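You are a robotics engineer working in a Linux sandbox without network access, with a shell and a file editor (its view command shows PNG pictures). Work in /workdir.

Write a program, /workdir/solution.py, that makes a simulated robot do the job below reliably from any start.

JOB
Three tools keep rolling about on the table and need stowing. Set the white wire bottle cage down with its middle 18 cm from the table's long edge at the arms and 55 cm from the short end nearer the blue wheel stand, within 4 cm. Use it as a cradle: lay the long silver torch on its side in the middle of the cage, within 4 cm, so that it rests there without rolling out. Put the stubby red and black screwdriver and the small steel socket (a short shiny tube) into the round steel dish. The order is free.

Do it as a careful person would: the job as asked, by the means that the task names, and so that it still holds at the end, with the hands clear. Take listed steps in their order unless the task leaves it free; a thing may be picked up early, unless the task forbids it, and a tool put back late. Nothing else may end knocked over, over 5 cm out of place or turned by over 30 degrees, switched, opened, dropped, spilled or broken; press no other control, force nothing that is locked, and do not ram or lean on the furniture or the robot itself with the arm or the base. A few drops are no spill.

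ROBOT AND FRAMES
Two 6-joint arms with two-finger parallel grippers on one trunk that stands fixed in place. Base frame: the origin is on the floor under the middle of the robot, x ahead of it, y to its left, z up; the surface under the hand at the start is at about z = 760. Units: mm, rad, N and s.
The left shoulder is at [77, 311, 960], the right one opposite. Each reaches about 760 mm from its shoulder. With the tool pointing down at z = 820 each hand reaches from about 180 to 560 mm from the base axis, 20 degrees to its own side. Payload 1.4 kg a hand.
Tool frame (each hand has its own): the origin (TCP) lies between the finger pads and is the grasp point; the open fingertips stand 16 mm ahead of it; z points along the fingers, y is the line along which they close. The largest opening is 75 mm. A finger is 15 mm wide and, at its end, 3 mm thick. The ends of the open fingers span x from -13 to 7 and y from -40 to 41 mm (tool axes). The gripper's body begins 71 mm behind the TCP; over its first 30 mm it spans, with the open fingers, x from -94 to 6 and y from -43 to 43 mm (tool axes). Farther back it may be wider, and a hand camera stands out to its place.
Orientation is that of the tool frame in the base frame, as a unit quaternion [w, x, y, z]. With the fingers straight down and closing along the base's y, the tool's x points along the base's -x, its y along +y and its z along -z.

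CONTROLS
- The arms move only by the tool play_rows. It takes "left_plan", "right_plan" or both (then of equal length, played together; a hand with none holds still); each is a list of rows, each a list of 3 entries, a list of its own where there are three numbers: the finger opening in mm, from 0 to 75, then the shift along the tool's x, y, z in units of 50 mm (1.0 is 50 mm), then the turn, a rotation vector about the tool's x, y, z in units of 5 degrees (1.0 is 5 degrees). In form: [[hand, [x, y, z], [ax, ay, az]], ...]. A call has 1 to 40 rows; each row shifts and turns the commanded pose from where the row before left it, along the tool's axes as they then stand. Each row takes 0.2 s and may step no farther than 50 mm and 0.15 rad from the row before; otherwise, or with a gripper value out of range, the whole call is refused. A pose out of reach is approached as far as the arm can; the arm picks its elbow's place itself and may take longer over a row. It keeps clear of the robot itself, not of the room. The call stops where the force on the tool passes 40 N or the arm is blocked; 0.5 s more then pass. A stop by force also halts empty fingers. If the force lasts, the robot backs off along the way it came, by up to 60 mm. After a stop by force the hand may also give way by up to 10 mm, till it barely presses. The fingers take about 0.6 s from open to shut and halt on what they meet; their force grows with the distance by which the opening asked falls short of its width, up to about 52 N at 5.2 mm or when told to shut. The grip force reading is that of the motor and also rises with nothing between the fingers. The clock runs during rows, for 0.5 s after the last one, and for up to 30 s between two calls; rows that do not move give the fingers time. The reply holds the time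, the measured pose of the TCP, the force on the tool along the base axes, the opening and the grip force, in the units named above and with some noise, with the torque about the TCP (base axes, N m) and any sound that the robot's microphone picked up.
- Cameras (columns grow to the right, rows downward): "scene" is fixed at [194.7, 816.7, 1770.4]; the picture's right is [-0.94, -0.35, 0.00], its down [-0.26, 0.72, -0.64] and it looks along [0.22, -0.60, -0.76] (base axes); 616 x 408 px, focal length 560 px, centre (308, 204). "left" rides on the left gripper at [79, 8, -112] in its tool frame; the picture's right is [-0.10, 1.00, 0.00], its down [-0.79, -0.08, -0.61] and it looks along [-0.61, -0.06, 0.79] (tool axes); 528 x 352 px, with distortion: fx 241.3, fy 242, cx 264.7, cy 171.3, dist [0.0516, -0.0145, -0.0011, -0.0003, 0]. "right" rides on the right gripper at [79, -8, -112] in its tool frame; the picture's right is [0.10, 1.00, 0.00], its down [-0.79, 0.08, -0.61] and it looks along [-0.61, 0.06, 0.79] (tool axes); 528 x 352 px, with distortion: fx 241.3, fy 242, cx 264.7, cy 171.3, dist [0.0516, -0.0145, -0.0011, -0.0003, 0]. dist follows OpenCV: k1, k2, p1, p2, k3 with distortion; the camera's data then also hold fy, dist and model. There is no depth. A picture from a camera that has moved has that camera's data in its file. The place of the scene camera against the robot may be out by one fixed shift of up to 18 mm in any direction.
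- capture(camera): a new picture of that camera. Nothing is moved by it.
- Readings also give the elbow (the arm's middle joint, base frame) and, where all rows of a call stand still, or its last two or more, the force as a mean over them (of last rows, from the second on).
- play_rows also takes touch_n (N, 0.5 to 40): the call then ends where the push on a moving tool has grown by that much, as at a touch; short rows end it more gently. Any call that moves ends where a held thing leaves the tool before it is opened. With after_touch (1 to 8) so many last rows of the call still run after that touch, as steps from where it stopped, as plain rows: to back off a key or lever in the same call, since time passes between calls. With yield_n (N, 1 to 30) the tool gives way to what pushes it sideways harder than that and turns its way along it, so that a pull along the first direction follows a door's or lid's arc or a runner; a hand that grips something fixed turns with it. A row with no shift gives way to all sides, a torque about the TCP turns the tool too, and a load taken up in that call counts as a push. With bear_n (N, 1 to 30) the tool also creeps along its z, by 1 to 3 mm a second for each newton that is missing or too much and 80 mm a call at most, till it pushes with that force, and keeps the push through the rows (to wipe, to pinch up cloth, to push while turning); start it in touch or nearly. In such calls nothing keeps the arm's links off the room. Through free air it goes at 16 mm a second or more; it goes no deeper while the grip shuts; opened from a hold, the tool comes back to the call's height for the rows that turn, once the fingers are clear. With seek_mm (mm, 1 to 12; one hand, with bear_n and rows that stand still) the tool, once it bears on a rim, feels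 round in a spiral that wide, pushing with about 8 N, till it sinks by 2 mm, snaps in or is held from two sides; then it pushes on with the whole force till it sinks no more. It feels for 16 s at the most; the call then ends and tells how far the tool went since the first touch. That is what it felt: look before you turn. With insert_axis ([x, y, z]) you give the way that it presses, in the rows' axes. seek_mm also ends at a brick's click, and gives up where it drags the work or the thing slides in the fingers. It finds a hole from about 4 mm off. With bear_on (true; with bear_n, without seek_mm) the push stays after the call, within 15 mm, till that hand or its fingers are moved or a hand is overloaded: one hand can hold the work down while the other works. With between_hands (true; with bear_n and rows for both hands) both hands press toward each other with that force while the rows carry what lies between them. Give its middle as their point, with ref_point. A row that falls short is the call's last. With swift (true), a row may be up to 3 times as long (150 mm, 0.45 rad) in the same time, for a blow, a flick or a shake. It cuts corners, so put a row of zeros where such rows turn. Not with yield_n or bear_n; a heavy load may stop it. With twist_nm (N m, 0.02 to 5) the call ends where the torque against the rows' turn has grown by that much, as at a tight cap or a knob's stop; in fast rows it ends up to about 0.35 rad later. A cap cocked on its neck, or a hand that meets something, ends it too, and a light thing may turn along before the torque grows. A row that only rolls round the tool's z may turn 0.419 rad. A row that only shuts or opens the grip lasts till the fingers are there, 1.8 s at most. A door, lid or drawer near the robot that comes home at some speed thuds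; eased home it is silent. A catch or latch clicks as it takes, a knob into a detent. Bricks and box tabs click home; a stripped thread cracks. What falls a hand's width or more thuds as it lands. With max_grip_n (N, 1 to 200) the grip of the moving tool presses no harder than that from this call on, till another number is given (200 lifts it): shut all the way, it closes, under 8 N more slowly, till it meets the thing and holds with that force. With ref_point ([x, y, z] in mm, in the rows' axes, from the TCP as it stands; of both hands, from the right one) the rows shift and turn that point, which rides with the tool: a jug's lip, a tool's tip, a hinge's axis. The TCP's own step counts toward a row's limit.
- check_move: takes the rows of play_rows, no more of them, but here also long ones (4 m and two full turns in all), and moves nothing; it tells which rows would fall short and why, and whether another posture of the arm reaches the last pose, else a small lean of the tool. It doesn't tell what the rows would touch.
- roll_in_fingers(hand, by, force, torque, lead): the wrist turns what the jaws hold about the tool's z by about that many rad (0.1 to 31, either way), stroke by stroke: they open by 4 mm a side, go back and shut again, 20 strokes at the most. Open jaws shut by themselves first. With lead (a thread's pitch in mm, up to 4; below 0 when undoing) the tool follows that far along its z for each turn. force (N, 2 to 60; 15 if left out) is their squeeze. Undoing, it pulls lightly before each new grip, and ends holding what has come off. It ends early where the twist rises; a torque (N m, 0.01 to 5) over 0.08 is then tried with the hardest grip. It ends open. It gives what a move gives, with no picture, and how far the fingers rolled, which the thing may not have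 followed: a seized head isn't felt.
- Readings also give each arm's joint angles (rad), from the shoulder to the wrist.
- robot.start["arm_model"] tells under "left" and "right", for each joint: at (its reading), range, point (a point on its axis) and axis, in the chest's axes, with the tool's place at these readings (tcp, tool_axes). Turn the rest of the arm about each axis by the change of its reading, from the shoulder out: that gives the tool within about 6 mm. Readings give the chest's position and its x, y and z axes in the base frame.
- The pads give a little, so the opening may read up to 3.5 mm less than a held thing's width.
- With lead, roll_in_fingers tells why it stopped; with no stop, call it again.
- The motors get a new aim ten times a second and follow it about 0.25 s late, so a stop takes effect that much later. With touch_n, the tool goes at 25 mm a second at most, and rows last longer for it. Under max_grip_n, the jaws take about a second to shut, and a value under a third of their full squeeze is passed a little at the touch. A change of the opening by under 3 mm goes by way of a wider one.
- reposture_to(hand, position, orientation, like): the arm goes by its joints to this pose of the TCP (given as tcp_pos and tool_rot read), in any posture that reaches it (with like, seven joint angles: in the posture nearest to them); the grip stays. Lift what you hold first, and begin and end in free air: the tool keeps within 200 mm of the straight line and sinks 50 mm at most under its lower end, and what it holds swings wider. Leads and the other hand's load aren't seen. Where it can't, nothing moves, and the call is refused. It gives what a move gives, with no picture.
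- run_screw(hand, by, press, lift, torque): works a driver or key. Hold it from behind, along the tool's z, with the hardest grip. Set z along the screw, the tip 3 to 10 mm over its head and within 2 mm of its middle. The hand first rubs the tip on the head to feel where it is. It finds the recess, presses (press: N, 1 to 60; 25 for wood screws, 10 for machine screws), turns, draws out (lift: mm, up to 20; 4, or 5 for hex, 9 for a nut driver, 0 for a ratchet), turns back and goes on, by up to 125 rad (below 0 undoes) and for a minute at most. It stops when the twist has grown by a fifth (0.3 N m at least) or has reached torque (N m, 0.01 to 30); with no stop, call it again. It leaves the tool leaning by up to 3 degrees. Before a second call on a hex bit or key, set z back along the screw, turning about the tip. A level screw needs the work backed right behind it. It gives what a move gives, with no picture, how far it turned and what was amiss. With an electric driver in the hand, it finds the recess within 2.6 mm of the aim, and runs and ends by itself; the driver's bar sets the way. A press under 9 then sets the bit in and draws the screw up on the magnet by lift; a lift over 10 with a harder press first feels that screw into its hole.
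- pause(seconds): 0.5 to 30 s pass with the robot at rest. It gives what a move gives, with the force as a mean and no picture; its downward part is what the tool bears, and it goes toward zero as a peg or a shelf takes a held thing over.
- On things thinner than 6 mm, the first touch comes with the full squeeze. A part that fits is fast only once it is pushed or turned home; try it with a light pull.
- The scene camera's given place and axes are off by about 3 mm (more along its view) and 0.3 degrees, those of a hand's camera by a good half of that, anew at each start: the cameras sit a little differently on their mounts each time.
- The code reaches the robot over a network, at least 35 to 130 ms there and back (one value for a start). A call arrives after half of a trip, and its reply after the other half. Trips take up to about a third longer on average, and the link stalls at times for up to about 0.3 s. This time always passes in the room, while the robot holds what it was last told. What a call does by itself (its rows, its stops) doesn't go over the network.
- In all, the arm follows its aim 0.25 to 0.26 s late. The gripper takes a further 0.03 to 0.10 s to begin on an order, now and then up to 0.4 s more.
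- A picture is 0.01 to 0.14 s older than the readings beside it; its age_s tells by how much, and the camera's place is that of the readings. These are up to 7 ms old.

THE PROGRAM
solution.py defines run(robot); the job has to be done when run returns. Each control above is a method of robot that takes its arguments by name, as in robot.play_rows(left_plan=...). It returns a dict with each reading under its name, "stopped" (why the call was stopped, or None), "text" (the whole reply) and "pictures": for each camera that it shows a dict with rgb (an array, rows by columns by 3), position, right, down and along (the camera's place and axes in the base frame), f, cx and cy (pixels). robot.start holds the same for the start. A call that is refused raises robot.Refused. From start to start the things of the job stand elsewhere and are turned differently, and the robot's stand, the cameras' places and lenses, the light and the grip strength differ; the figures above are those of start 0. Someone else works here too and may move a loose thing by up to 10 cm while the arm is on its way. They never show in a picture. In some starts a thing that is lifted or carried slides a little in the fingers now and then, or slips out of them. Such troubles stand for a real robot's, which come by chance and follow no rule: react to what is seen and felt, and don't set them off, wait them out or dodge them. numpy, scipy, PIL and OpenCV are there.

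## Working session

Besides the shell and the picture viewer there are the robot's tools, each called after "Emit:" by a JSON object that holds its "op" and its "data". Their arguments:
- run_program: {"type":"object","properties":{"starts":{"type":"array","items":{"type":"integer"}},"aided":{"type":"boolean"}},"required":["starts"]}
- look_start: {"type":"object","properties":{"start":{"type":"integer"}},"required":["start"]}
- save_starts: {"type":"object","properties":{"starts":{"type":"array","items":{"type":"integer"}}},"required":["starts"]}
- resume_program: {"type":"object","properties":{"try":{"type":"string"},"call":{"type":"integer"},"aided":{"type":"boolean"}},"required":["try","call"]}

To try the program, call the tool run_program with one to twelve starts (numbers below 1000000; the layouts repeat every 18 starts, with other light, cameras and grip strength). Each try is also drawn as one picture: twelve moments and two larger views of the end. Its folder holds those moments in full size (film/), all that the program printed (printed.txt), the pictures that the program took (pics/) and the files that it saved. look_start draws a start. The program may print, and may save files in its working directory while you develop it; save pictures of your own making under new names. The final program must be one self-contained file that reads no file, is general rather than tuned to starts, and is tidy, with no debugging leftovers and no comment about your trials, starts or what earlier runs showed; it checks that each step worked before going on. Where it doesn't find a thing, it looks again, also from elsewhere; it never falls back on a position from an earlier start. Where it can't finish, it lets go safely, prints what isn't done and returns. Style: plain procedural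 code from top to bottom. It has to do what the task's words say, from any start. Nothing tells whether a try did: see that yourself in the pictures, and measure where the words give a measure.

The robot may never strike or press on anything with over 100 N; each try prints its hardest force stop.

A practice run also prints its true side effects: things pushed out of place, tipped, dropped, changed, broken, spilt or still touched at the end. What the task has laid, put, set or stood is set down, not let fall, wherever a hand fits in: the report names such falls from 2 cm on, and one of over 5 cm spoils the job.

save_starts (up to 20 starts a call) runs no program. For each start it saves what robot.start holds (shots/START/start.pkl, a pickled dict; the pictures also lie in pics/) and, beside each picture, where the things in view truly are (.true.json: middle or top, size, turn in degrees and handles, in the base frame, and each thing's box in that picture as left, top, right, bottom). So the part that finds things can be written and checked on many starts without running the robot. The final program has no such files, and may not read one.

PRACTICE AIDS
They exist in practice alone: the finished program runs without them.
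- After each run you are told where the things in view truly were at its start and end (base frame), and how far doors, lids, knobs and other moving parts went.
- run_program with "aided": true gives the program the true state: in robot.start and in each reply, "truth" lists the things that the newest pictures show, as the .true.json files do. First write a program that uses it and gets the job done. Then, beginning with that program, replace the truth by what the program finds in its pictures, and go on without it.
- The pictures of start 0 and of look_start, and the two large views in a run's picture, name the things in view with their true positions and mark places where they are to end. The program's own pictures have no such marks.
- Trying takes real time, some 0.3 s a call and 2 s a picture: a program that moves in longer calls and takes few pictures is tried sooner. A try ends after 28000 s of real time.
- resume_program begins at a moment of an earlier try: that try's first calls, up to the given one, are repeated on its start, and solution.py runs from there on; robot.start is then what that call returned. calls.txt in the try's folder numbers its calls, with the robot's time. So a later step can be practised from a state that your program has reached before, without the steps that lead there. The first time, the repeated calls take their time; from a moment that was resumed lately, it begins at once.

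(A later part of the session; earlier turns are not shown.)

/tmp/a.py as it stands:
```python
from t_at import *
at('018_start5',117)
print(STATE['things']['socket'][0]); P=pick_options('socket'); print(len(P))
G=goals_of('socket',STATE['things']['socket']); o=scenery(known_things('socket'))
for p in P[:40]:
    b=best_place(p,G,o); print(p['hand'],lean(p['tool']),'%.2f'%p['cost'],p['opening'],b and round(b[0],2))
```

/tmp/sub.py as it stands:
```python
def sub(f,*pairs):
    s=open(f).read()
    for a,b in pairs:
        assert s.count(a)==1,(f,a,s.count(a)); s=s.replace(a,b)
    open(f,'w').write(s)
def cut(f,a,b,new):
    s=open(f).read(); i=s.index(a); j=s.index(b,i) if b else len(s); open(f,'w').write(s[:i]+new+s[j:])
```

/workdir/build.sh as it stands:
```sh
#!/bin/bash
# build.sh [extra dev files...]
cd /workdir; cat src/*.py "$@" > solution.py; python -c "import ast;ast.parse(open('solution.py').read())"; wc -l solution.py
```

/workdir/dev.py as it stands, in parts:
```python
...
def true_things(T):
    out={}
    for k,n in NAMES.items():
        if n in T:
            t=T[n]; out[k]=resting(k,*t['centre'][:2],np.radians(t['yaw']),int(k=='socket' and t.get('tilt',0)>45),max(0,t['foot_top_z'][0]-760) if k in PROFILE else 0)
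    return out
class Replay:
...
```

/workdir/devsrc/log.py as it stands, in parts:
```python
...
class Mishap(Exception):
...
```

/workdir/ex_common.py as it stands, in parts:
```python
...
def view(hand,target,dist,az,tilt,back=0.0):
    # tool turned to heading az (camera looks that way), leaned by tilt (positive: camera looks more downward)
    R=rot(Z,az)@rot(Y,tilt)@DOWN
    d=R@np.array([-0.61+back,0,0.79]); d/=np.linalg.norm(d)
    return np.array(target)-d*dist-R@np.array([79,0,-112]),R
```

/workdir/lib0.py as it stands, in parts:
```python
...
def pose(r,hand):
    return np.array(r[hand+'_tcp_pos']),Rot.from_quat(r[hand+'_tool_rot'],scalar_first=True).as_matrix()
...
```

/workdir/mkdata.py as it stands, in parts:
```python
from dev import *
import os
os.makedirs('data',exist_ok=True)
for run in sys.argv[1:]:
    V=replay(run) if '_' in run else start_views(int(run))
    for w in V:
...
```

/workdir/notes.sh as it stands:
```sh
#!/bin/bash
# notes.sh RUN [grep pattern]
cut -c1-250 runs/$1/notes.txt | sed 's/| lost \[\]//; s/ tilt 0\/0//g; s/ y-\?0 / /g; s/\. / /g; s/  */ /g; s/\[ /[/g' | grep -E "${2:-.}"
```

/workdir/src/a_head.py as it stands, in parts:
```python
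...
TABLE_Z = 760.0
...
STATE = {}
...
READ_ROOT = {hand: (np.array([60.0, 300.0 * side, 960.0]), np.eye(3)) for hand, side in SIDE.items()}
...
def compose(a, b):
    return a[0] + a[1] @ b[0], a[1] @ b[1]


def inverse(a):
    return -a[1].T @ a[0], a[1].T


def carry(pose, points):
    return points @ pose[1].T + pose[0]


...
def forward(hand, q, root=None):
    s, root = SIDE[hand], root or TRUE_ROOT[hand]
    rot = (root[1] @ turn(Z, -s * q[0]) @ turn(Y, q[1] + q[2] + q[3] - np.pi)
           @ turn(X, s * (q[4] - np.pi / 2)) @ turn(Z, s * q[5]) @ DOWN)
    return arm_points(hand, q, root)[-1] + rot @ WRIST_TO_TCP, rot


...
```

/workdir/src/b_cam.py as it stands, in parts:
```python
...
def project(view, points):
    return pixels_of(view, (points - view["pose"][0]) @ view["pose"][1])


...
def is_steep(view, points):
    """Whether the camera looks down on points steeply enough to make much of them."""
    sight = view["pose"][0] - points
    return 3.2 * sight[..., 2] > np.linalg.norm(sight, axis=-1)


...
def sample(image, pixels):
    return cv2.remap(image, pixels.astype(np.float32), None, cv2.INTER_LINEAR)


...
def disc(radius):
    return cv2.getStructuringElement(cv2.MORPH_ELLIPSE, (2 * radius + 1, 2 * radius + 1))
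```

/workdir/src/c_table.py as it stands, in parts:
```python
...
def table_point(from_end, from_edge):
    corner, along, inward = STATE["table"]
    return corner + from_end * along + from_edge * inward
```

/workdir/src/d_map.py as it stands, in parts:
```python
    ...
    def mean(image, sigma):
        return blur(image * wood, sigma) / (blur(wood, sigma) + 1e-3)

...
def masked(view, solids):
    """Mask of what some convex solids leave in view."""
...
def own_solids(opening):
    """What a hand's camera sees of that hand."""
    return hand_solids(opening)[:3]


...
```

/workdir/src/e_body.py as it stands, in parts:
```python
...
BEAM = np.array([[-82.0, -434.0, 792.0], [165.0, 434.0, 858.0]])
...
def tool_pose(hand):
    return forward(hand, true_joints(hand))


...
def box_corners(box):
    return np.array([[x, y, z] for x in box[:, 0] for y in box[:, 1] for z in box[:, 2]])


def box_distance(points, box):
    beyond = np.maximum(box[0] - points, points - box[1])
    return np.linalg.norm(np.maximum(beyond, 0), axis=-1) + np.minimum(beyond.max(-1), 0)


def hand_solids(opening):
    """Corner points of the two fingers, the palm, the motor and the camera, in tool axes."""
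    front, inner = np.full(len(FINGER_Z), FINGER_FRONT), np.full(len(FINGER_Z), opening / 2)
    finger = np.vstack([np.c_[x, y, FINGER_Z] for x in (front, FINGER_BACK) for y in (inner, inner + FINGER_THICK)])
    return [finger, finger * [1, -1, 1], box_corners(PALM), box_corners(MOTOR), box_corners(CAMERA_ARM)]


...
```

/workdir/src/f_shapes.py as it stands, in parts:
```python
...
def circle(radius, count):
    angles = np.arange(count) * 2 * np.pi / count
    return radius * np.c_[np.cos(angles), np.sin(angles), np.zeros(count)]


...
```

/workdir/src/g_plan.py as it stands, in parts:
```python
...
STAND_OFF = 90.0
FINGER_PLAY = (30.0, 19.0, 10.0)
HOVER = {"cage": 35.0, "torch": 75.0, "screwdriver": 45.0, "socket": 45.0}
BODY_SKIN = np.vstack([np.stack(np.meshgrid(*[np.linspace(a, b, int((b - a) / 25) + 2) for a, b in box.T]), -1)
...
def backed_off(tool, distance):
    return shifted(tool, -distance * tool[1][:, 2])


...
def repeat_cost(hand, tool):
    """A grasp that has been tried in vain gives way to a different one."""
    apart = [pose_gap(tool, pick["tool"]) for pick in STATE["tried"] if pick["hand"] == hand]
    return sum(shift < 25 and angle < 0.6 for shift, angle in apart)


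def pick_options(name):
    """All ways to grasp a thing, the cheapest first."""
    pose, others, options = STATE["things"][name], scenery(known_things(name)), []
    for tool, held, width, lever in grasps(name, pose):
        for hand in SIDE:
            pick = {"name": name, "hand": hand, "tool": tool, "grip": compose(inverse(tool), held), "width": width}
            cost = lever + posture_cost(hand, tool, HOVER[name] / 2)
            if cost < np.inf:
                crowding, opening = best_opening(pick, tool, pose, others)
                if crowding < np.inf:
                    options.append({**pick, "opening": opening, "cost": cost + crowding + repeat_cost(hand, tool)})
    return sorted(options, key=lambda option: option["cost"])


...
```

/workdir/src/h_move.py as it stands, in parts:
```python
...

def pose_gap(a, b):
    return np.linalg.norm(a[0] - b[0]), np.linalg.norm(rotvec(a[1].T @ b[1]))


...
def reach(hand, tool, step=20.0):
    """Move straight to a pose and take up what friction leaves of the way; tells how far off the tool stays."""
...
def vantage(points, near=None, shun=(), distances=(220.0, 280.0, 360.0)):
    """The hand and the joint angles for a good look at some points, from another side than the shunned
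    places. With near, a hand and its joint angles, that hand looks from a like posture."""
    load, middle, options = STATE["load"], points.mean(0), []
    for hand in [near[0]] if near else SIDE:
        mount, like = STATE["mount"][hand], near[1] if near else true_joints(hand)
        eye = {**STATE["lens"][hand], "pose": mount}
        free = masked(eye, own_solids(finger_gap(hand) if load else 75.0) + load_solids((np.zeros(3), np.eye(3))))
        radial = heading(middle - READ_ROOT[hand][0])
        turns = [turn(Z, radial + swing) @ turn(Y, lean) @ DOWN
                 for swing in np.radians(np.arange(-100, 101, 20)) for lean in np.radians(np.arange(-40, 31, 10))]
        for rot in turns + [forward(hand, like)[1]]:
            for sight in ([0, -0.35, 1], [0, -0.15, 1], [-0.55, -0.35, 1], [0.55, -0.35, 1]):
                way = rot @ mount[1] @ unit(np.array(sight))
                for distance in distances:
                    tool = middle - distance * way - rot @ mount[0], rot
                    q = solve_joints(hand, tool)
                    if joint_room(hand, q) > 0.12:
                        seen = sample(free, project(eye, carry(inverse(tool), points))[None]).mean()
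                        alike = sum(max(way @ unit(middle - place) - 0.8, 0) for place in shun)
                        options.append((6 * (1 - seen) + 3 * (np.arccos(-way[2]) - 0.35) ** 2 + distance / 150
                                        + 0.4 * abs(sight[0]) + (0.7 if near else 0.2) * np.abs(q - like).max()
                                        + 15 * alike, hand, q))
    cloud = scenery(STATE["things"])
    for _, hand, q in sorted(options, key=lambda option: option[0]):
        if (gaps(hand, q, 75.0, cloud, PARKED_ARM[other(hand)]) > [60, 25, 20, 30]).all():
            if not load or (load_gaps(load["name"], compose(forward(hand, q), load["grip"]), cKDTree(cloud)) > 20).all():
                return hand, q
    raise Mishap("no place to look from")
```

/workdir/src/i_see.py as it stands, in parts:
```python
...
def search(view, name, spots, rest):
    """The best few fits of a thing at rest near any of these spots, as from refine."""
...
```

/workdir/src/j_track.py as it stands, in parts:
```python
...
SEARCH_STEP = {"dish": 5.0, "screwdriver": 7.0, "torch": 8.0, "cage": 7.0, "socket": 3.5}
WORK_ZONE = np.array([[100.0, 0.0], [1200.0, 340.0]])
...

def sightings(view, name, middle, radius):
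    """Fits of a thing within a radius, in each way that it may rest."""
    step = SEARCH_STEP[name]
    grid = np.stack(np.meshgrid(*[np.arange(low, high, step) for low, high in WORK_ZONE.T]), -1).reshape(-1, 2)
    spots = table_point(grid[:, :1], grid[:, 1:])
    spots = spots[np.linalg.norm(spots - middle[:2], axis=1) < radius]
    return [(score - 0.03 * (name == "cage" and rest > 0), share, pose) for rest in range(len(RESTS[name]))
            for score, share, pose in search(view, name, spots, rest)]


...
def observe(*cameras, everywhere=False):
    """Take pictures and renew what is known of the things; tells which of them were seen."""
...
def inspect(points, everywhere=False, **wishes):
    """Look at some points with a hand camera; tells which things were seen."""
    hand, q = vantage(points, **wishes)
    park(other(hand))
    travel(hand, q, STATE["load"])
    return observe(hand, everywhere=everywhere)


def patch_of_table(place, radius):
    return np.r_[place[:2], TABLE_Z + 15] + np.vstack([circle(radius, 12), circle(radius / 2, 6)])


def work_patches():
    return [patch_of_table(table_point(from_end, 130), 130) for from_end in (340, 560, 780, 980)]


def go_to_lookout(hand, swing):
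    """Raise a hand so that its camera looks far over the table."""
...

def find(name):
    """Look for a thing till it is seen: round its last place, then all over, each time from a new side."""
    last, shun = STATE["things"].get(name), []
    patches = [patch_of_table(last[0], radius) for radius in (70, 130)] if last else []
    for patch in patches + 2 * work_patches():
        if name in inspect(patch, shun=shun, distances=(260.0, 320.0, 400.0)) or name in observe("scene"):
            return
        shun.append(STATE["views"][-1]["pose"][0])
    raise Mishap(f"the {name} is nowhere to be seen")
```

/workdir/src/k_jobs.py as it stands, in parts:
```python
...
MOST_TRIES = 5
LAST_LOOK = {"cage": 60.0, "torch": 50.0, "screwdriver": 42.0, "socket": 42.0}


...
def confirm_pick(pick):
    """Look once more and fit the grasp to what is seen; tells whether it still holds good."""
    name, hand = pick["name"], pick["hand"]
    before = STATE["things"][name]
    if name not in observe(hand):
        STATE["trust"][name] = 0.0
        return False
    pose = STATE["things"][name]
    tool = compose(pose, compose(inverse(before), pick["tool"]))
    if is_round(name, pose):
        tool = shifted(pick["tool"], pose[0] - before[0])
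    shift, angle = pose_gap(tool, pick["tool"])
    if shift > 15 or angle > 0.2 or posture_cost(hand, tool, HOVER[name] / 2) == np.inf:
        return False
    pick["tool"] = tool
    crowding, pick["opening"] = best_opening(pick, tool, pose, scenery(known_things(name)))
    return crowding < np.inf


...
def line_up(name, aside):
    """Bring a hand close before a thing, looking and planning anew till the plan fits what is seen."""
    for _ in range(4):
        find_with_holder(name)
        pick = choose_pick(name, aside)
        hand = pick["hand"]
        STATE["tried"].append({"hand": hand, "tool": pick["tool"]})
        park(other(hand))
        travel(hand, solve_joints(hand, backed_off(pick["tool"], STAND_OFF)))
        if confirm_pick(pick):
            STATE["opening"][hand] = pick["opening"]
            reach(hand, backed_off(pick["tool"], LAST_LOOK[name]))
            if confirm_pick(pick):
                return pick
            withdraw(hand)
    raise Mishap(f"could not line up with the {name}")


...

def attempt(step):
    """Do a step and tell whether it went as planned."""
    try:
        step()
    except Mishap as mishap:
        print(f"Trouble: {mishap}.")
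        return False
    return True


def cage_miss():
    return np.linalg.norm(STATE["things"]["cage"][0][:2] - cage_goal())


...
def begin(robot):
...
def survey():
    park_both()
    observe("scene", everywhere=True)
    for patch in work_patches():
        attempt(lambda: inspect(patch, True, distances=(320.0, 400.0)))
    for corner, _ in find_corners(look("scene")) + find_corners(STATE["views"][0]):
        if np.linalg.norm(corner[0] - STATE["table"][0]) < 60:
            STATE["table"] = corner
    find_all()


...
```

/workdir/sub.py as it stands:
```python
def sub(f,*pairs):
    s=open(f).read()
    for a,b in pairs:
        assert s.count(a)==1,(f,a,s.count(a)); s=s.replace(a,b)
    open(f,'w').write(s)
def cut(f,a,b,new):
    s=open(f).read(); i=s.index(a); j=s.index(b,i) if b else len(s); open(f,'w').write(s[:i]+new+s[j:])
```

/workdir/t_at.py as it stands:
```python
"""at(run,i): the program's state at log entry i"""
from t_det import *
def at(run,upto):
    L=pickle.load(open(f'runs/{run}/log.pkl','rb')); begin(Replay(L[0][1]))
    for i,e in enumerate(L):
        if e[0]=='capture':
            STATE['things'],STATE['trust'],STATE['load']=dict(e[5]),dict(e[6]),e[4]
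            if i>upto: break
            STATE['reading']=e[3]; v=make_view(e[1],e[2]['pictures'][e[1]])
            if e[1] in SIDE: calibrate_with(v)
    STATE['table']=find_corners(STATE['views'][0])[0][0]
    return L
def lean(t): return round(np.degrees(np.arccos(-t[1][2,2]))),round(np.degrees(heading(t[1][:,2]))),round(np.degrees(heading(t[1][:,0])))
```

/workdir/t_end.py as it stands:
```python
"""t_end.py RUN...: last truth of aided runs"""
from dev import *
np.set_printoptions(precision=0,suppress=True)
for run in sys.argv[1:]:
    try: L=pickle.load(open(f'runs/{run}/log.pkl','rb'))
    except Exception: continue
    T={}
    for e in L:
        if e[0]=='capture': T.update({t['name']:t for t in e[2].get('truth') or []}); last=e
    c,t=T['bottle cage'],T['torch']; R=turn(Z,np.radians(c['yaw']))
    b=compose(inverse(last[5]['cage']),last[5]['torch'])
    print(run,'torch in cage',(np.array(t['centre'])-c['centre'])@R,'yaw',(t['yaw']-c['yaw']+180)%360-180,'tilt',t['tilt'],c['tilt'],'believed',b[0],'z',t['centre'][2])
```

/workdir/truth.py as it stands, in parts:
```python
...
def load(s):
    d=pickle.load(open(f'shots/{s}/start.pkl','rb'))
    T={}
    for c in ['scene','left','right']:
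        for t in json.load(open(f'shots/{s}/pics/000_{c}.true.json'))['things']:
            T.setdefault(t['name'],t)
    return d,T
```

```bash
cd /workdir; export OMP_NUM_THREADS=1; cp /tmp/a.py q.py; python q.py
```

```text
[ 192.79 -100.65  774.  ]
39
right (0, 45, 180) 0.03 48.0 1.21
left (0, 45, 180) 0.03 48.0 None
right (10, 180, 180) 0.08 48.0 2.51
right (10, -168, -168) 0.13 48.0 2.51
left (10, -168, -168) 0.13 48.0 None
right (10, 168, 168) 0.13 48.0 2.45
left (10, 180, 180) 0.16 48.0 None
right (20, 180, 180) 0.20 48.0 None
right (20, -168, -168) 0.26 48.0 None
right (20, 168, 168) 0.26 48.0 None
left (20, -168, -168) 0.32 48.0 None
right (0, 45, -168) 0.33 48.0 1.48
left (0, 45, -168) 0.33 48.0 None
left (0, 45, 168) 0.33 48.0 None
right (0, 45, 168) 0.33 48.0 1.6
right (20, -156, -156) 0.33 48.0 None
left (20, -156, -156) 0.33 48.0 None
right (20, 156, 156) 0.33 48.0 None
right (10, -156, -156) 0.34 48.0 2.51
left (10, -156, -156) 0.34 48.0 None
right (10, 156, 156) 0.34 48.0 2.57
right (30, 168, 168) 0.46 48.0 None
left (10, 168, 168) 0.46 48.0 None
left (30, -156, -156) 0.49 48.0 None
left (20, -144, -144) 0.56 48.0 None
right (20, 144, 144) 0.56 48.0 None
right (20, -144, -144) 0.56 48.0 None
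left (30, -144, -144) 0.62 48.0 None
right (30, -156, -156) 0.72 48.0 None
right (30, 180, 180) 0.79 48.0 None
left (20, 180, 180) 0.85 48.0 None
right (30, 132, 132) 0.87 48.0 None
left (30, -132, -132) 0.94 48.0 None
right (30, -144, -144) 0.98 48.0 None
right (30, 144, 144) 1.16 37.0 None
right (30, -168, -168) 1.18 37.0 None
right (30, 156, 156) 1.19 37.0 None
right (30, -132, -132) 1.31 48.0 None
left (30, -168, -168) 1.51 37.0 None
```

```bash
cd /workdir; export OMP_NUM_THREADS=1; python - <<'E'
from sub import *
sub('src/e_body.py',
('''def hand_solids(opening):''','''def behind_beam(hand, tool, points):
    """Which points the beam that carries the arms hides from a hand's camera."""
    eye = carry(tool, STATE["mount"][hand][0])
    return box_distance(np.linspace(eye, points, 40), BEAM).min(0) < 8


def hand_solids(opening):'''))
sub('src/g_plan.py',
('''    return sum(shift < 25 and angle < 0.6 for shift, angle in apart)''','''    return sum(max(1.5 - shift / 50 - 1.5 * angle, 0) for shift, angle in apart)'''),
('''                if crowding < np.inf:
                    options.append({**pick, "opening": opening, "cost": cost + crowding + repeat_cost(hand, tool)})''',
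'''                if crowding < np.inf:
                    blind = sum(behind_beam(hand, backed_off(tool, back), pose[0]) for back in (STAND_OFF, LAST_LOOK[name]))
                    options.append({**pick, "opening": opening, "cost": cost + crowding + blind + repeat_cost(hand, tool)})'''),
('''HOVER = {''','''LAST_LOOK = {"cage": 60.0, "torch": 50.0, "screwdriver": 42.0, "socket": 42.0}
HOVER = {'''))
sub('src/h_move.py',
('''                        seen = sample(free, project(eye, carry(inverse(tool), points))[None]).mean()
''','''                        seen = np.mean(sample(free, project(eye, carry(inverse(tool), points))[None])
                                       * ~behind_beam(hand, tool, points))
'''))
sub('src/k_jobs.py',
('''LAST_LOOK = {"cage": 60.0, "torch": 50.0, "screwdriver": 42.0, "socket": 42.0}
''',''),
('''    if name not in observe(hand):
        STATE["trust"]''','''    if name not in observe(hand) and not behind_beam(hand, tool_pose(hand), before[0]):
        STATE["trust"]'''),
('''    STATE["opening"][hand] = pick["opening"]
    reach(hand, backed_off(tool, LAST_LOOK[name] - 10))''','''    STATE["opening"][hand], STATE["trust"][name] = pick["opening"], 0.0
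    reach(hand, backed_off(tool, LAST_LOOK[name] - 10))'''))
E
cat > t_cover.py <<'E'
"""coverage of the work zone by survey and find looks"""
from t_det import *
def vis(hand,q,P):
    tool=forward(hand,q); eye={**STATE['lens'][hand],'pose':STATE['mount'][hand]}; free=masked(eye,own_solids(75.)); c=carry(tool,eye['pose'][0]); s=c-P; d=np.linalg.norm(s,axis=1)
    ok=(d<520)&(s[:,2]>0.45*d)
    for o in ([0,0,0],[12,0,-12],[-12,0,12],[0,12,0],[0,-12,0]): ok&=(sample(free,project(eye,carry(inverse(tool),P+o))[None])[0]>.5)
    return ok&~behind_beam(hand,tool,P)
ims=[]
for s in map(int,sys.argv[1:]):
    d,T=load(s); begin(Replay(d)); g=np.mgrid[100:1200:10,10:300:10].T; P=np.c_[table_point(g.reshape(-1,2)[:,:1],g.reshape(-1,2)[:,1:]),np.full(g.size//2,774.)]
    ok=(box_distance(P+40*Z,BEAM)>12)&(np.min([np.linalg.norm((P-r[0])[:,:2],axis=1) for r in READ_ROOT.values()],0)<720); n=np.zeros(len(P)); m=np.zeros(len(P)); shun=[]
    for p in work_patches():
        h,q=vantage(p,distances=(320.,400.)); n+=vis(h,q,P)
    for p in 2*work_patches():
        h,q=vantage(p,shun=shun,distances=(260.,320.,400.)); m+=vis(h,q,P); shun.append(carry(forward(h,q),STATE['mount'][h][0]))
    im=np.where(~ok[:,None],[60,60,60],np.where((n>0)[:,None],[120,220,120],np.where((m>0)[:,None],[0,200,255],[0,0,255]))).reshape(*g.shape[:2],3).astype(np.uint8); im=cv2.resize(im,None,fx=5,fy=5,interpolation=0)
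    for k,p in true_things(T).items(): c,a,i=STATE['table']; cv2.circle(im,(int(((p[0][:2]-c)@a-95)/2),int(((p[0][:2]-c)@i-5)/2)),4,(0,0,0),-1)
    cv2.putText(im,str(s),(5,20),0,.7,(255,0,0),2); ims.append(cv2.copyMakeBorder(im,3,3,3,3,0)); print(s,(n[ok]>0).mean().round(2),((n+m)[ok]>0).mean().round(2),end=' | ')
cv2.imwrite('v/a.png',np.vstack([np.hstack(ims[k:k+2]) for k in range(0,len(ims),2)]))
E
time python t_cover.py 0 1 2 5 6 8 9 10 11 13 16 17
```

```text
0 0.89 0.96 | 1 0.94 0.99 | 2 0.79 0.96 | 5 0.92 0.96 | 6 0.81 0.96 | 8 0.89 0.99 | 9 0.87 0.96 | 10 0.92 0.97 | 11 0.89 0.99 | 13 0.89 0.95 | 16 0.93 0.97 | 17 0.84 0.92 | 
real	0m29.699s
user	0m28.401s
sys	0m0.671s
```

View /workdir/v/a.png

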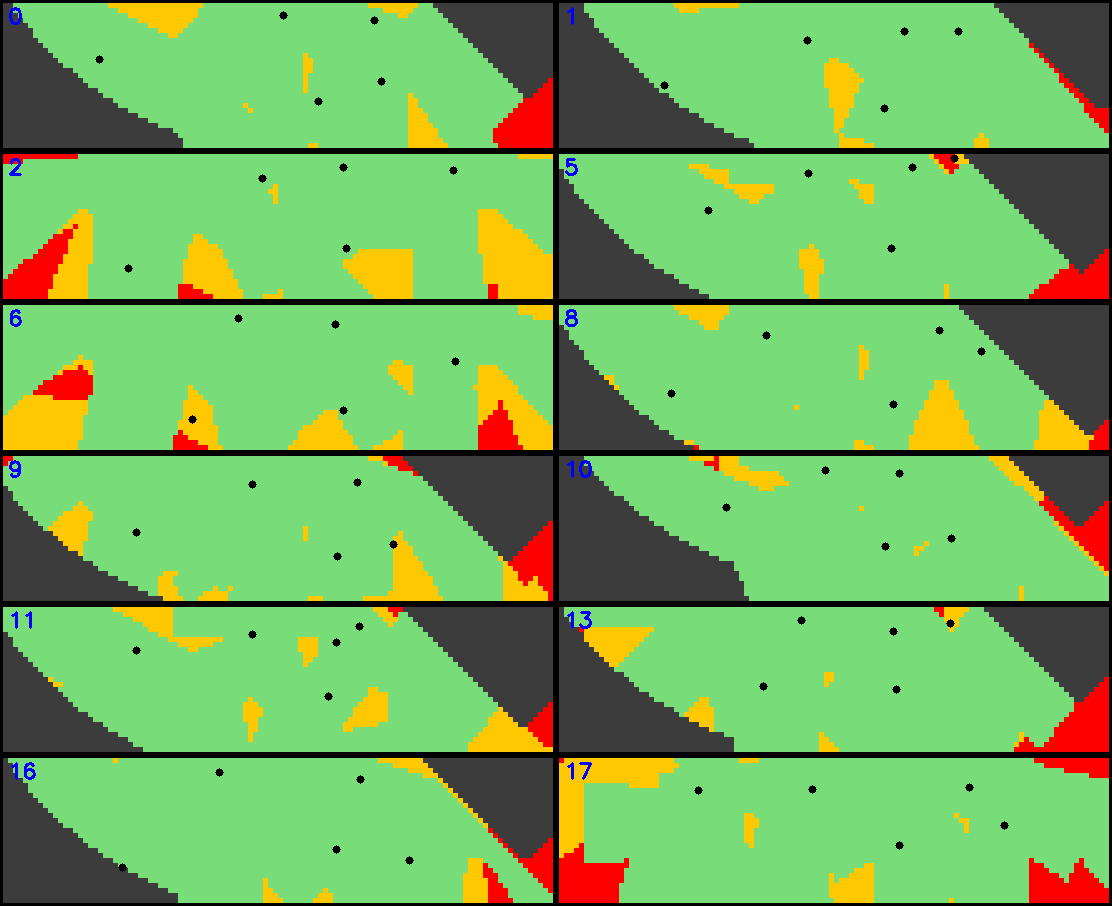

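```bash
cd /workdir; export OMP_NUM_THREADS=1; python - <<'E'
from sub import *
sub('src/j_track.py',
('''def sightings(view, name, middle, radius):
    """Fits of a thing within a radius, in each way that it may rest."""
    step = SEARCH_STEP[name]
    grid = np.stack(np.meshgrid(*[np.arange(low, high, step) for low, high in WORK_ZONE.T]), -1).reshape(-1, 2)
    spots = table_point(grid[:, :1], grid[:, 1:])
''','''def work_spots(step):
    grid = np.stack(np.meshgrid(*[np.arange(low, high, step) for low, high in WORK_ZONE.T]), -1).reshape(-1, 2)
    return table_point(grid[:, :1], grid[:, 1:])


def sightings(view, name, middle, radius):
    """Fits of a thing within a radius, in each way that it may rest."""
    spots = work_spots(SEARCH_STEP[name])
'''),
('''def work_patches():
    return [patch_of_table(table_point(from_end, 130), 130) for from_end in (340, 560, 780, 980)]


''',''))
cut('src/j_track.py','def find(name)',None,'''def well_shown(view, points):
    free = sample(cv2.erode(view["free"], disc(6)), project(view, points)[None])[0] > 0.5
    return free & is_steep(view, points) & (np.linalg.norm(points - view["pose"][0], axis=1) < 480)


def patches_to_search(last):
    """Round a thing's last place first, then always where it is likeliest to have been missed so far."""
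    spots = np.insert(work_spots(20.0), 2, TABLE_Z + 15, axis=1)
    stretch = np.min([np.linalg.norm(spots - root[0], axis=1) for root in READ_ROOT.values()], axis=0)
    spots = spots[(stretch < 800) & (spots[:, 0] > BEAM[1, 0])]
    apart = np.linalg.norm(spots[:, :2] - (last[0][:2] if last else table_point(700, 130)), axis=1)
    first_view = len(STATE["views"]) if last else 1
    if last:
        yield from (patch_of_table(last[0], radius) for radius in (70, 130))
    chance, neighbours = np.exp(-apart / 130), np.linalg.norm(spots - spots[:, None], axis=2) < 110
    for _ in range(10):
        left = chance * 0.2 ** np.sum([well_shown(view, spots) for view in STATE["views"][first_view:]], axis=0)
        near = neighbours[(neighbours @ left).argmax()]
        chance[near] *= 0.6
        yield np.random.default_rng(0).choice(spots[near], 24, p=left[near] / left[near].sum())


def find(name):
    """Look for a thing till it is seen, each time from a new side."""
    shun = []
    for patch in patches_to_search(STATE["things"].get(name)):
        if name in inspect(patch, shun=shun, distances=(260.0, 320.0, 400.0)) or name in observe("scene"):
            return
        shun.append(STATE["views"][-1]["pose"][0])
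    raise Mishap(f"the {name} is nowhere to be seen")
''')
sub('src/k_jobs.py',
('''    for patch in work_patches():
        attempt(lambda: inspect(patch, True, distances=(320.0, 400.0)))''','''    for from_end in (340, 560, 780, 980):
        attempt(lambda: inspect(patch_of_table(table_point(from_end, 130), 130), True, distances=(320.0, 400.0)))'''))
sub('t_cover.py',
("    for p in work_patches():\n        h,q=vantage(p,distances=(320.,400.)); n+=vis(h,q,P)","    for f in (340,560,780,980):\n        h,q=vantage(patch_of_table(table_point(f,130),130),distances=(320.,400.)); n+=vis(h,q,P); fake(h,q)"),
("    for p in 2*work_patches():","    for _,p in zip(range(int(os.environ.get('N',4))),patches_to_search(None)):"),
("m+=vis(h,q,P);","m+=vis(h,q,P); fake(h,q);"),
("ims=[]","""import os
def fake(hand,q):
    tool=forward(hand,q); v={**STATE['lens'][hand],'pose':compose(tool,STATE['mount'][hand])}; v['free']=masked(v,[carry(tool,p) for p in own_solids(75.)]+[box_corners(BEAM*[1,0.1,1])+y*Y for y in np.arange(-387,388,86)]); STATE['views'].append(v)
ims=[]"""))
E
time python t_cover.py 0 1 2 5 6 8 9 10 11 13 16 17
```

```text
0 0.89 0.98 | 1 0.94 1.0 | 2 0.79 0.91 | 5 0.92 0.98 | 6 0.81 0.93 | 8 0.89 0.99 | 9 0.87 0.94 | 10 0.92 0.98 | 11 0.89 0.99 | 13 0.89 0.94 | 16 0.93 0.98 | 17 0.84 0.88 | 
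real	0m20.433s
user	0m19.917s
sys	0m0.534s
```

View /workdir/v/a.png

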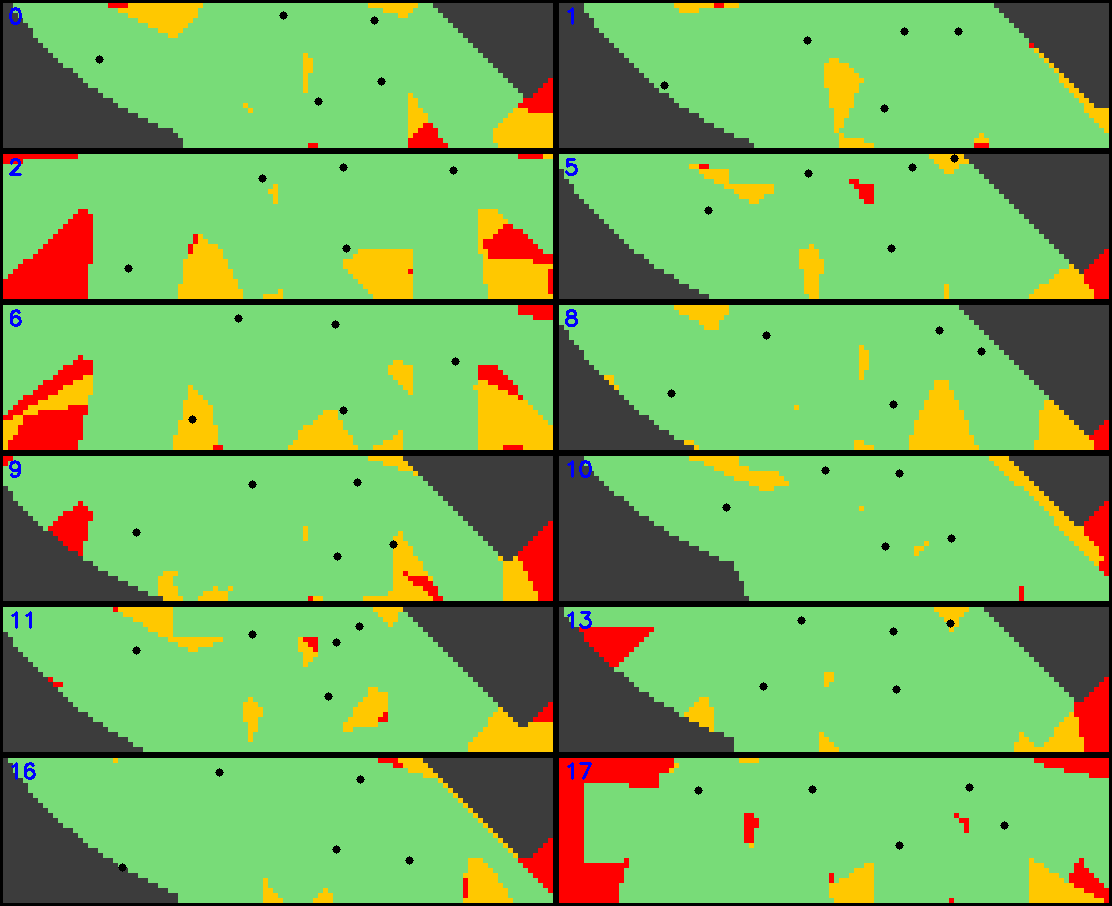

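```bash
cd /workdir; export OMP_NUM_THREADS=1; python - <<'E'
from sub import *
sub('src/j_track.py',
('''        if name in inspect(patch, shun=shun, distances=(260.0, 320.0, 400.0)) or name in observe("scene"):
''','''        attempt(lambda: inspect(patch, shun=shun, distances=(260.0, 320.0, 400.0)))
        if STATE["trust"].get(name) or name in observe("scene"):
'''))
cut('src/k_jobs.py','def attempt(step)','def cage_miss','')
sub('src/h_move.py',('''def pose_gap(a, b):''','''def attempt(step):
    """Do a step and tell whether it went as planned."""
    try:
        step()
    except Mishap as mishap:
        print(f"Trouble: {mishap}.")
        return False
    return True


def pose_gap(a, b):'''))
E
for s in 7 21 17 0; do echo "== $s"; ./notes.sh 018_start$s 'PICK|MISHAP|MOVED|STOP|close_in' | cut -c1-150; done; python t_end.py 018_start7 018_start21 018_start17 018_start0 018_start5
```

```text
== 7
22 t=60 PICK screwdriver right at [-26 -0 5.] lean (10, 0) cost 0.2 open 64.0 
34 t=80 close_in short 1.6 [1 1.2 -0.4] F [0.4, 0.1, -2.4]
56 t=98 close_in short 1.9 [0.6 0.2 1.8] F [2.8, 2.2, 8.9]
64 t=104 PICK socket right at [7 -1 0.] lean (10, 0) cost 0.1 open 48.0 
73 t=118 see right 1s | dish 0.62 e[-1 0 0] | scre 0.63 e[2 4 -2] y-1 tilt 6/0 | cage 0.34 e[1 1 0] | sock 0.62 e[-1 1 0] MOVED 83 [316 -227 774.] 
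77 t=123 PICK socket right at [7 1 1.] lean (10, 0) cost 0.1 open 48.0 
90 t=143 close_in short 1.5 [-0.9 -0.8 -0.9] F [3.7, 1.1, -2.1]
113 t=160 close_in short 1.3 [-0.5 -0.4 -1 ] F [-4.4, -0.9, -0.3]
121 t=166 PICK cage left at [60 37 58.] lean (51, 9) cost 2.4 open 35.0 
139 t=195 close_in short 2.3 [-0.9 0.2 -2.1] F [3.1, 0.7, -2.1]
165 t=217 close_in short 1.1 [0.2 1.1 -0 ] F [-2.3, 0.2, -1.6]
173 t=223 PICK torch left at [75 0 2.] lean (0, 0) cost 0.3 open 74.0 
189 t=246 close_in short 1.4 [1.4 0.2 -0.1] F [1.0, -0.2, 0.4]
220 t=271 close_in short 1.5 [1.2 -0.8 0.1] F [11.4, -2.8, -1.1]
== 21
22 t=58 PICK screwdriver right at [-26 -0 5.] lean (0, 0) cost 0.0 open 64.0 
41 t=83 close_in short 2.6 [-1.7 -1.6 -1.3] F [0.0, 0.0, -1.7]
65 t=103 close_in short 1.6 [0 0.7 1.5] F [1.8, 0.4, 4.2]
73 t=109 PICK socket right at [7 -1 0.] lean (10, 0) cost 0.1 open 48.0 
88 t=131 close_in short 0.8 [-0.6 0.1 0.6] F [-0.8, -0.7, -1.9]
112 t=150 close_in short 1.4 [1.2 0.6 -0.3] F [7.2, 3.1, -0.9]
120 t=156 PICK cage left at [-53 39 45.] lean (33, -15) cost 1.7 open 35.0 
140 t=187 close_in short 2.3 [-0.1 -1.6 -1.7] F [-1.0, 1.8, -0.6]
163 t=206 close_in short 1.5 [1.1 1 0 ] F [4.3, -5.1, 0.6]
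171 t=212 PICK cage right at [-72 0 33.] lean (30, -4) cost 0.9 open 35.0 
189 t=254 close_in short 2.0 [-0.1 1.7 0.9] F [2.0, -0.2, 0.5]
214 t=273 close_in short 1.9 [1.6 0.3 1 ] F [5.1, 2.7, 0.7]
222 t=279 PICK torch left at [75 0 2.] lean (0, 0) cost 0.3 open 74.0 
237 t=303 close_in short 1.0 [0.3 1 0.1] F [-0.9, -0.6, 1.7]
268 t=328 close_in short 1.1 [0.3 -0 1 ] F [-6.9, 2.3, -0.1]
== 17
21 t=48 PICK screwdriver left at [-26 -0 5.] lean (0, 0) cost 0.0 open 64.0 
34 t=68 close_in short 1.5 [-0.6 -0 -1.4] F [1.1, -1.7, 1.1]
56 t=88 close_in short 1.2 [0.5 -0.1 1.1] F [-3.8, -0.1, 2.4]
64 t=93 PICK socket left at [7 1 -1.] lean (10, 0) cost 0.1 open 48.0 
79 t=117 close_in short 1.3 [-1.1 0 0.8] F [0.7, -1.2, 1.8]
101 t=138 close_in short 0.6 [-0.5 0.3 -0.1] F [-4.8, 2.7, 0.4]
109 t=144 PICK cage left at [60 37 58.] lean (5, 5) cost 0.8 open 35.0 
127 t=172 close_in short 1.3 [-0.9 -0.7 -0.6] F [0.2, -0.4, -1.8]
149 t=190 close_in short 1.3 [-0.4 0.4 1.2] F [-5.1, 0.1, 1.6]
157 t=196 PICK torch left at [75 -0 2.] lean (0, 0) cost 0.3 open 74.0 
168 t=210 close_in short 1.0 [0.3 -0.5 -0.7] F [0.0, 1.1, 1.5]
190 t=228 close_in short 1.0 [-0.3 0.8 0.5] F [-1.6, 1.0, 0.4]
== 0
22 t=61 PICK screwdriver right at [-26 -0 5.] lean (0, 0) cost 0.1 open 64.0 
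36 t=83 close_in short 0.2 [-0.1 -0 -0.1] F [0.0, -0.4, 2.0]
60 t=105 close_in short 1.0 [-0.8 -0.3 -0.5] F [-2.0, -1.4, 1.8]
67 t=111 see right 1s | dish 0.53 e[2 1 0] | scre 0.77 e[4 10 -2] y17 tilt 6/22 MOVED 11 [491 -144 788.] | cage 0.32 e[0 2 0] | sock 0.56 e[0 -1 0] 
68 t=111 PICK socket right at [7 1 0.] lean (10, 0) cost 0.1 open 48.0 
71 t=119 see right 1s | dish 0.62 e[1 -1 0] | scre 0.67 e[1 0 -2] y1 tilt 6/22 MOVED 11 [488 -154 788.] | sock 0.63 e[1 -1 0] 
81 t=128 close_in short 0.8 [0.1 -0.5 -0.7] F [-1.3, -0.1, -2.4]
105 t=153 close_in short 1.4 [-0.6 -0.3 -1.2] F [0.4, -0.1, 0.5]
113 t=160 PICK cage left at [60 37 58.] lean (45, 23) cost 2.8 open 35.0 
129 t=192 close_in short 1.0 [0.5 -0 -0.8] F [6.0, -0.1, -1.3]
154 t=213 close_in short 2.9 [1.2 -1.6 2.2] F [0.5, -0.6, 2.5]
162 t=219 PICK torch left at [75 0 2.] lean (10, 0) cost 0.3 open 74.0 
178 t=240 close_in short 0.7 [-0.6 -0.4 0.1] F [1.0, -2.0, 0.7]
212 t=286 close_in short 3.0 [1.2 -2.5 1.2] F [-7.8, 1.8, 2.2]
018_start7 torch in cage [23.  0. -8.] yaw -1.0 tilt 5 0 believed [24.  0. 24.] z 786.0
018_start21 torch in cage [24.  2. -7.] yaw -1.0 tilt 17 0 believed [24. -1. 24.] z 787.0
018_start17 torch in cage [24.  1. -8.] yaw -1.0 tilt 2 0 believed [22. -1. 24.] z 786.0
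018_start0 torch in cage [25.  2. -9.] yaw -2.0 tilt 35 0 believed [24.  1. 24.] z 785.0
018_start5 torch in cage [24.  0. -8.] yaw 1.0 tilt 7 0 believed [24. -1. 24.] z 786.0
```

```bash
cd /workdir; ./build.sh devsrc/log.py; grep -h " grip " runs/01[4-8]*/notes.txt | awk '{print}' | python -c "
import sys,re
for l in sys.stdin:
    m=re.search(r'moved \[(.*?)\] rot \[(.*?)\]',l); a=[abs(float(x)) for x in m[1].split()]; b=[abs(float(x)) for x in m[2].split()]
    if max(a)>4 or max(b)>7: print(l[:150].rstrip())
" | head -40
```

```text
1871 solution.py
88 t=110   grip socket [0.5 0.5] tcp moved [-3.  0. -2.] rot [-1. 48. -1.]  e[-1 -5  2] y118 tilt 48/2 gap 16.0
106 t=131   grip socket [0.5 0.4] tcp moved [-5. -5. -0.] rot [-2. -1.  1.]  e[ 0 -1  1] y0 tilt 3/0 gap 15.6
102 t=118   grip socket [0.5 0.5] tcp moved [-8. -9. -2.] rot [-0. -0.  2.]  e[-2  4  2] y0 tilt 1/8 gap 18.0
113 t=197   grip socket [0.4 0.5] tcp moved [ 1. -1. -0.] rot [ 9. -5. -1.]  e[ 4  2 -4] y0 tilt 11/5 gap 17.5
82 t=104   grip socket [0.4 0.4] tcp moved [-1. -2. -2.] rot [-5. 11.  1.]  e[-3 -2  1] y0 tilt 12/5 gap 16.2
239 t=363   grip cage [0.4 0.9] tcp moved [ 1. -0.  1.] rot [-10.   8.  -0.]  e[4 0 1] y-0 tilt 34/35 gap 3.9
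360 t=464   grip socket [0.3 0.4] tcp moved [13. -0.  6.] rot [-3. -0. -2.]  e[  7   3 -15] y0 tilt 4/1 gap 16.0
42 t=87   grip screwdriver [0.9 1. ] tcp moved [-10.   0.   3.] rot [ 1. 49. -1.]  e[ -3  11 -31] y2 tilt 55/12 gap 33.2
87 t=132   grip socket [0.5 0.5] tcp moved [7. 7. 1.] rot [-3. -0. -0.]  e[ 2 -8 -8] y0 tilt 3/1 gap 17.8
135 t=195   grip cage [0.3 0.6] tcp moved [-1.  0.  4.] rot [10.  4. -1.]  e[ 0  2 -1] y0 tilt 18/16 gap 4.4
141 t=202   grip cage [0.5 0.7] tcp moved [-2.  1.  4.] rot [ 6.  8. -9.]  e[0 2 2] y0 tilt 13/11 gap 4.5
94 t=134   grip socket [0.4 0.5] tcp moved [ 6.  0. -1.] rot [-0. -0.  0.]  e[ 0 -2  2] y0 tilt 0/0 gap 16.0
100 t=140   grip socket [0.5 0.5] tcp moved [ 8. -7.  4.] rot [-2. -0. -0.]  e[ 5  4 -5] y0 tilt 3/0 gap 16.0
```

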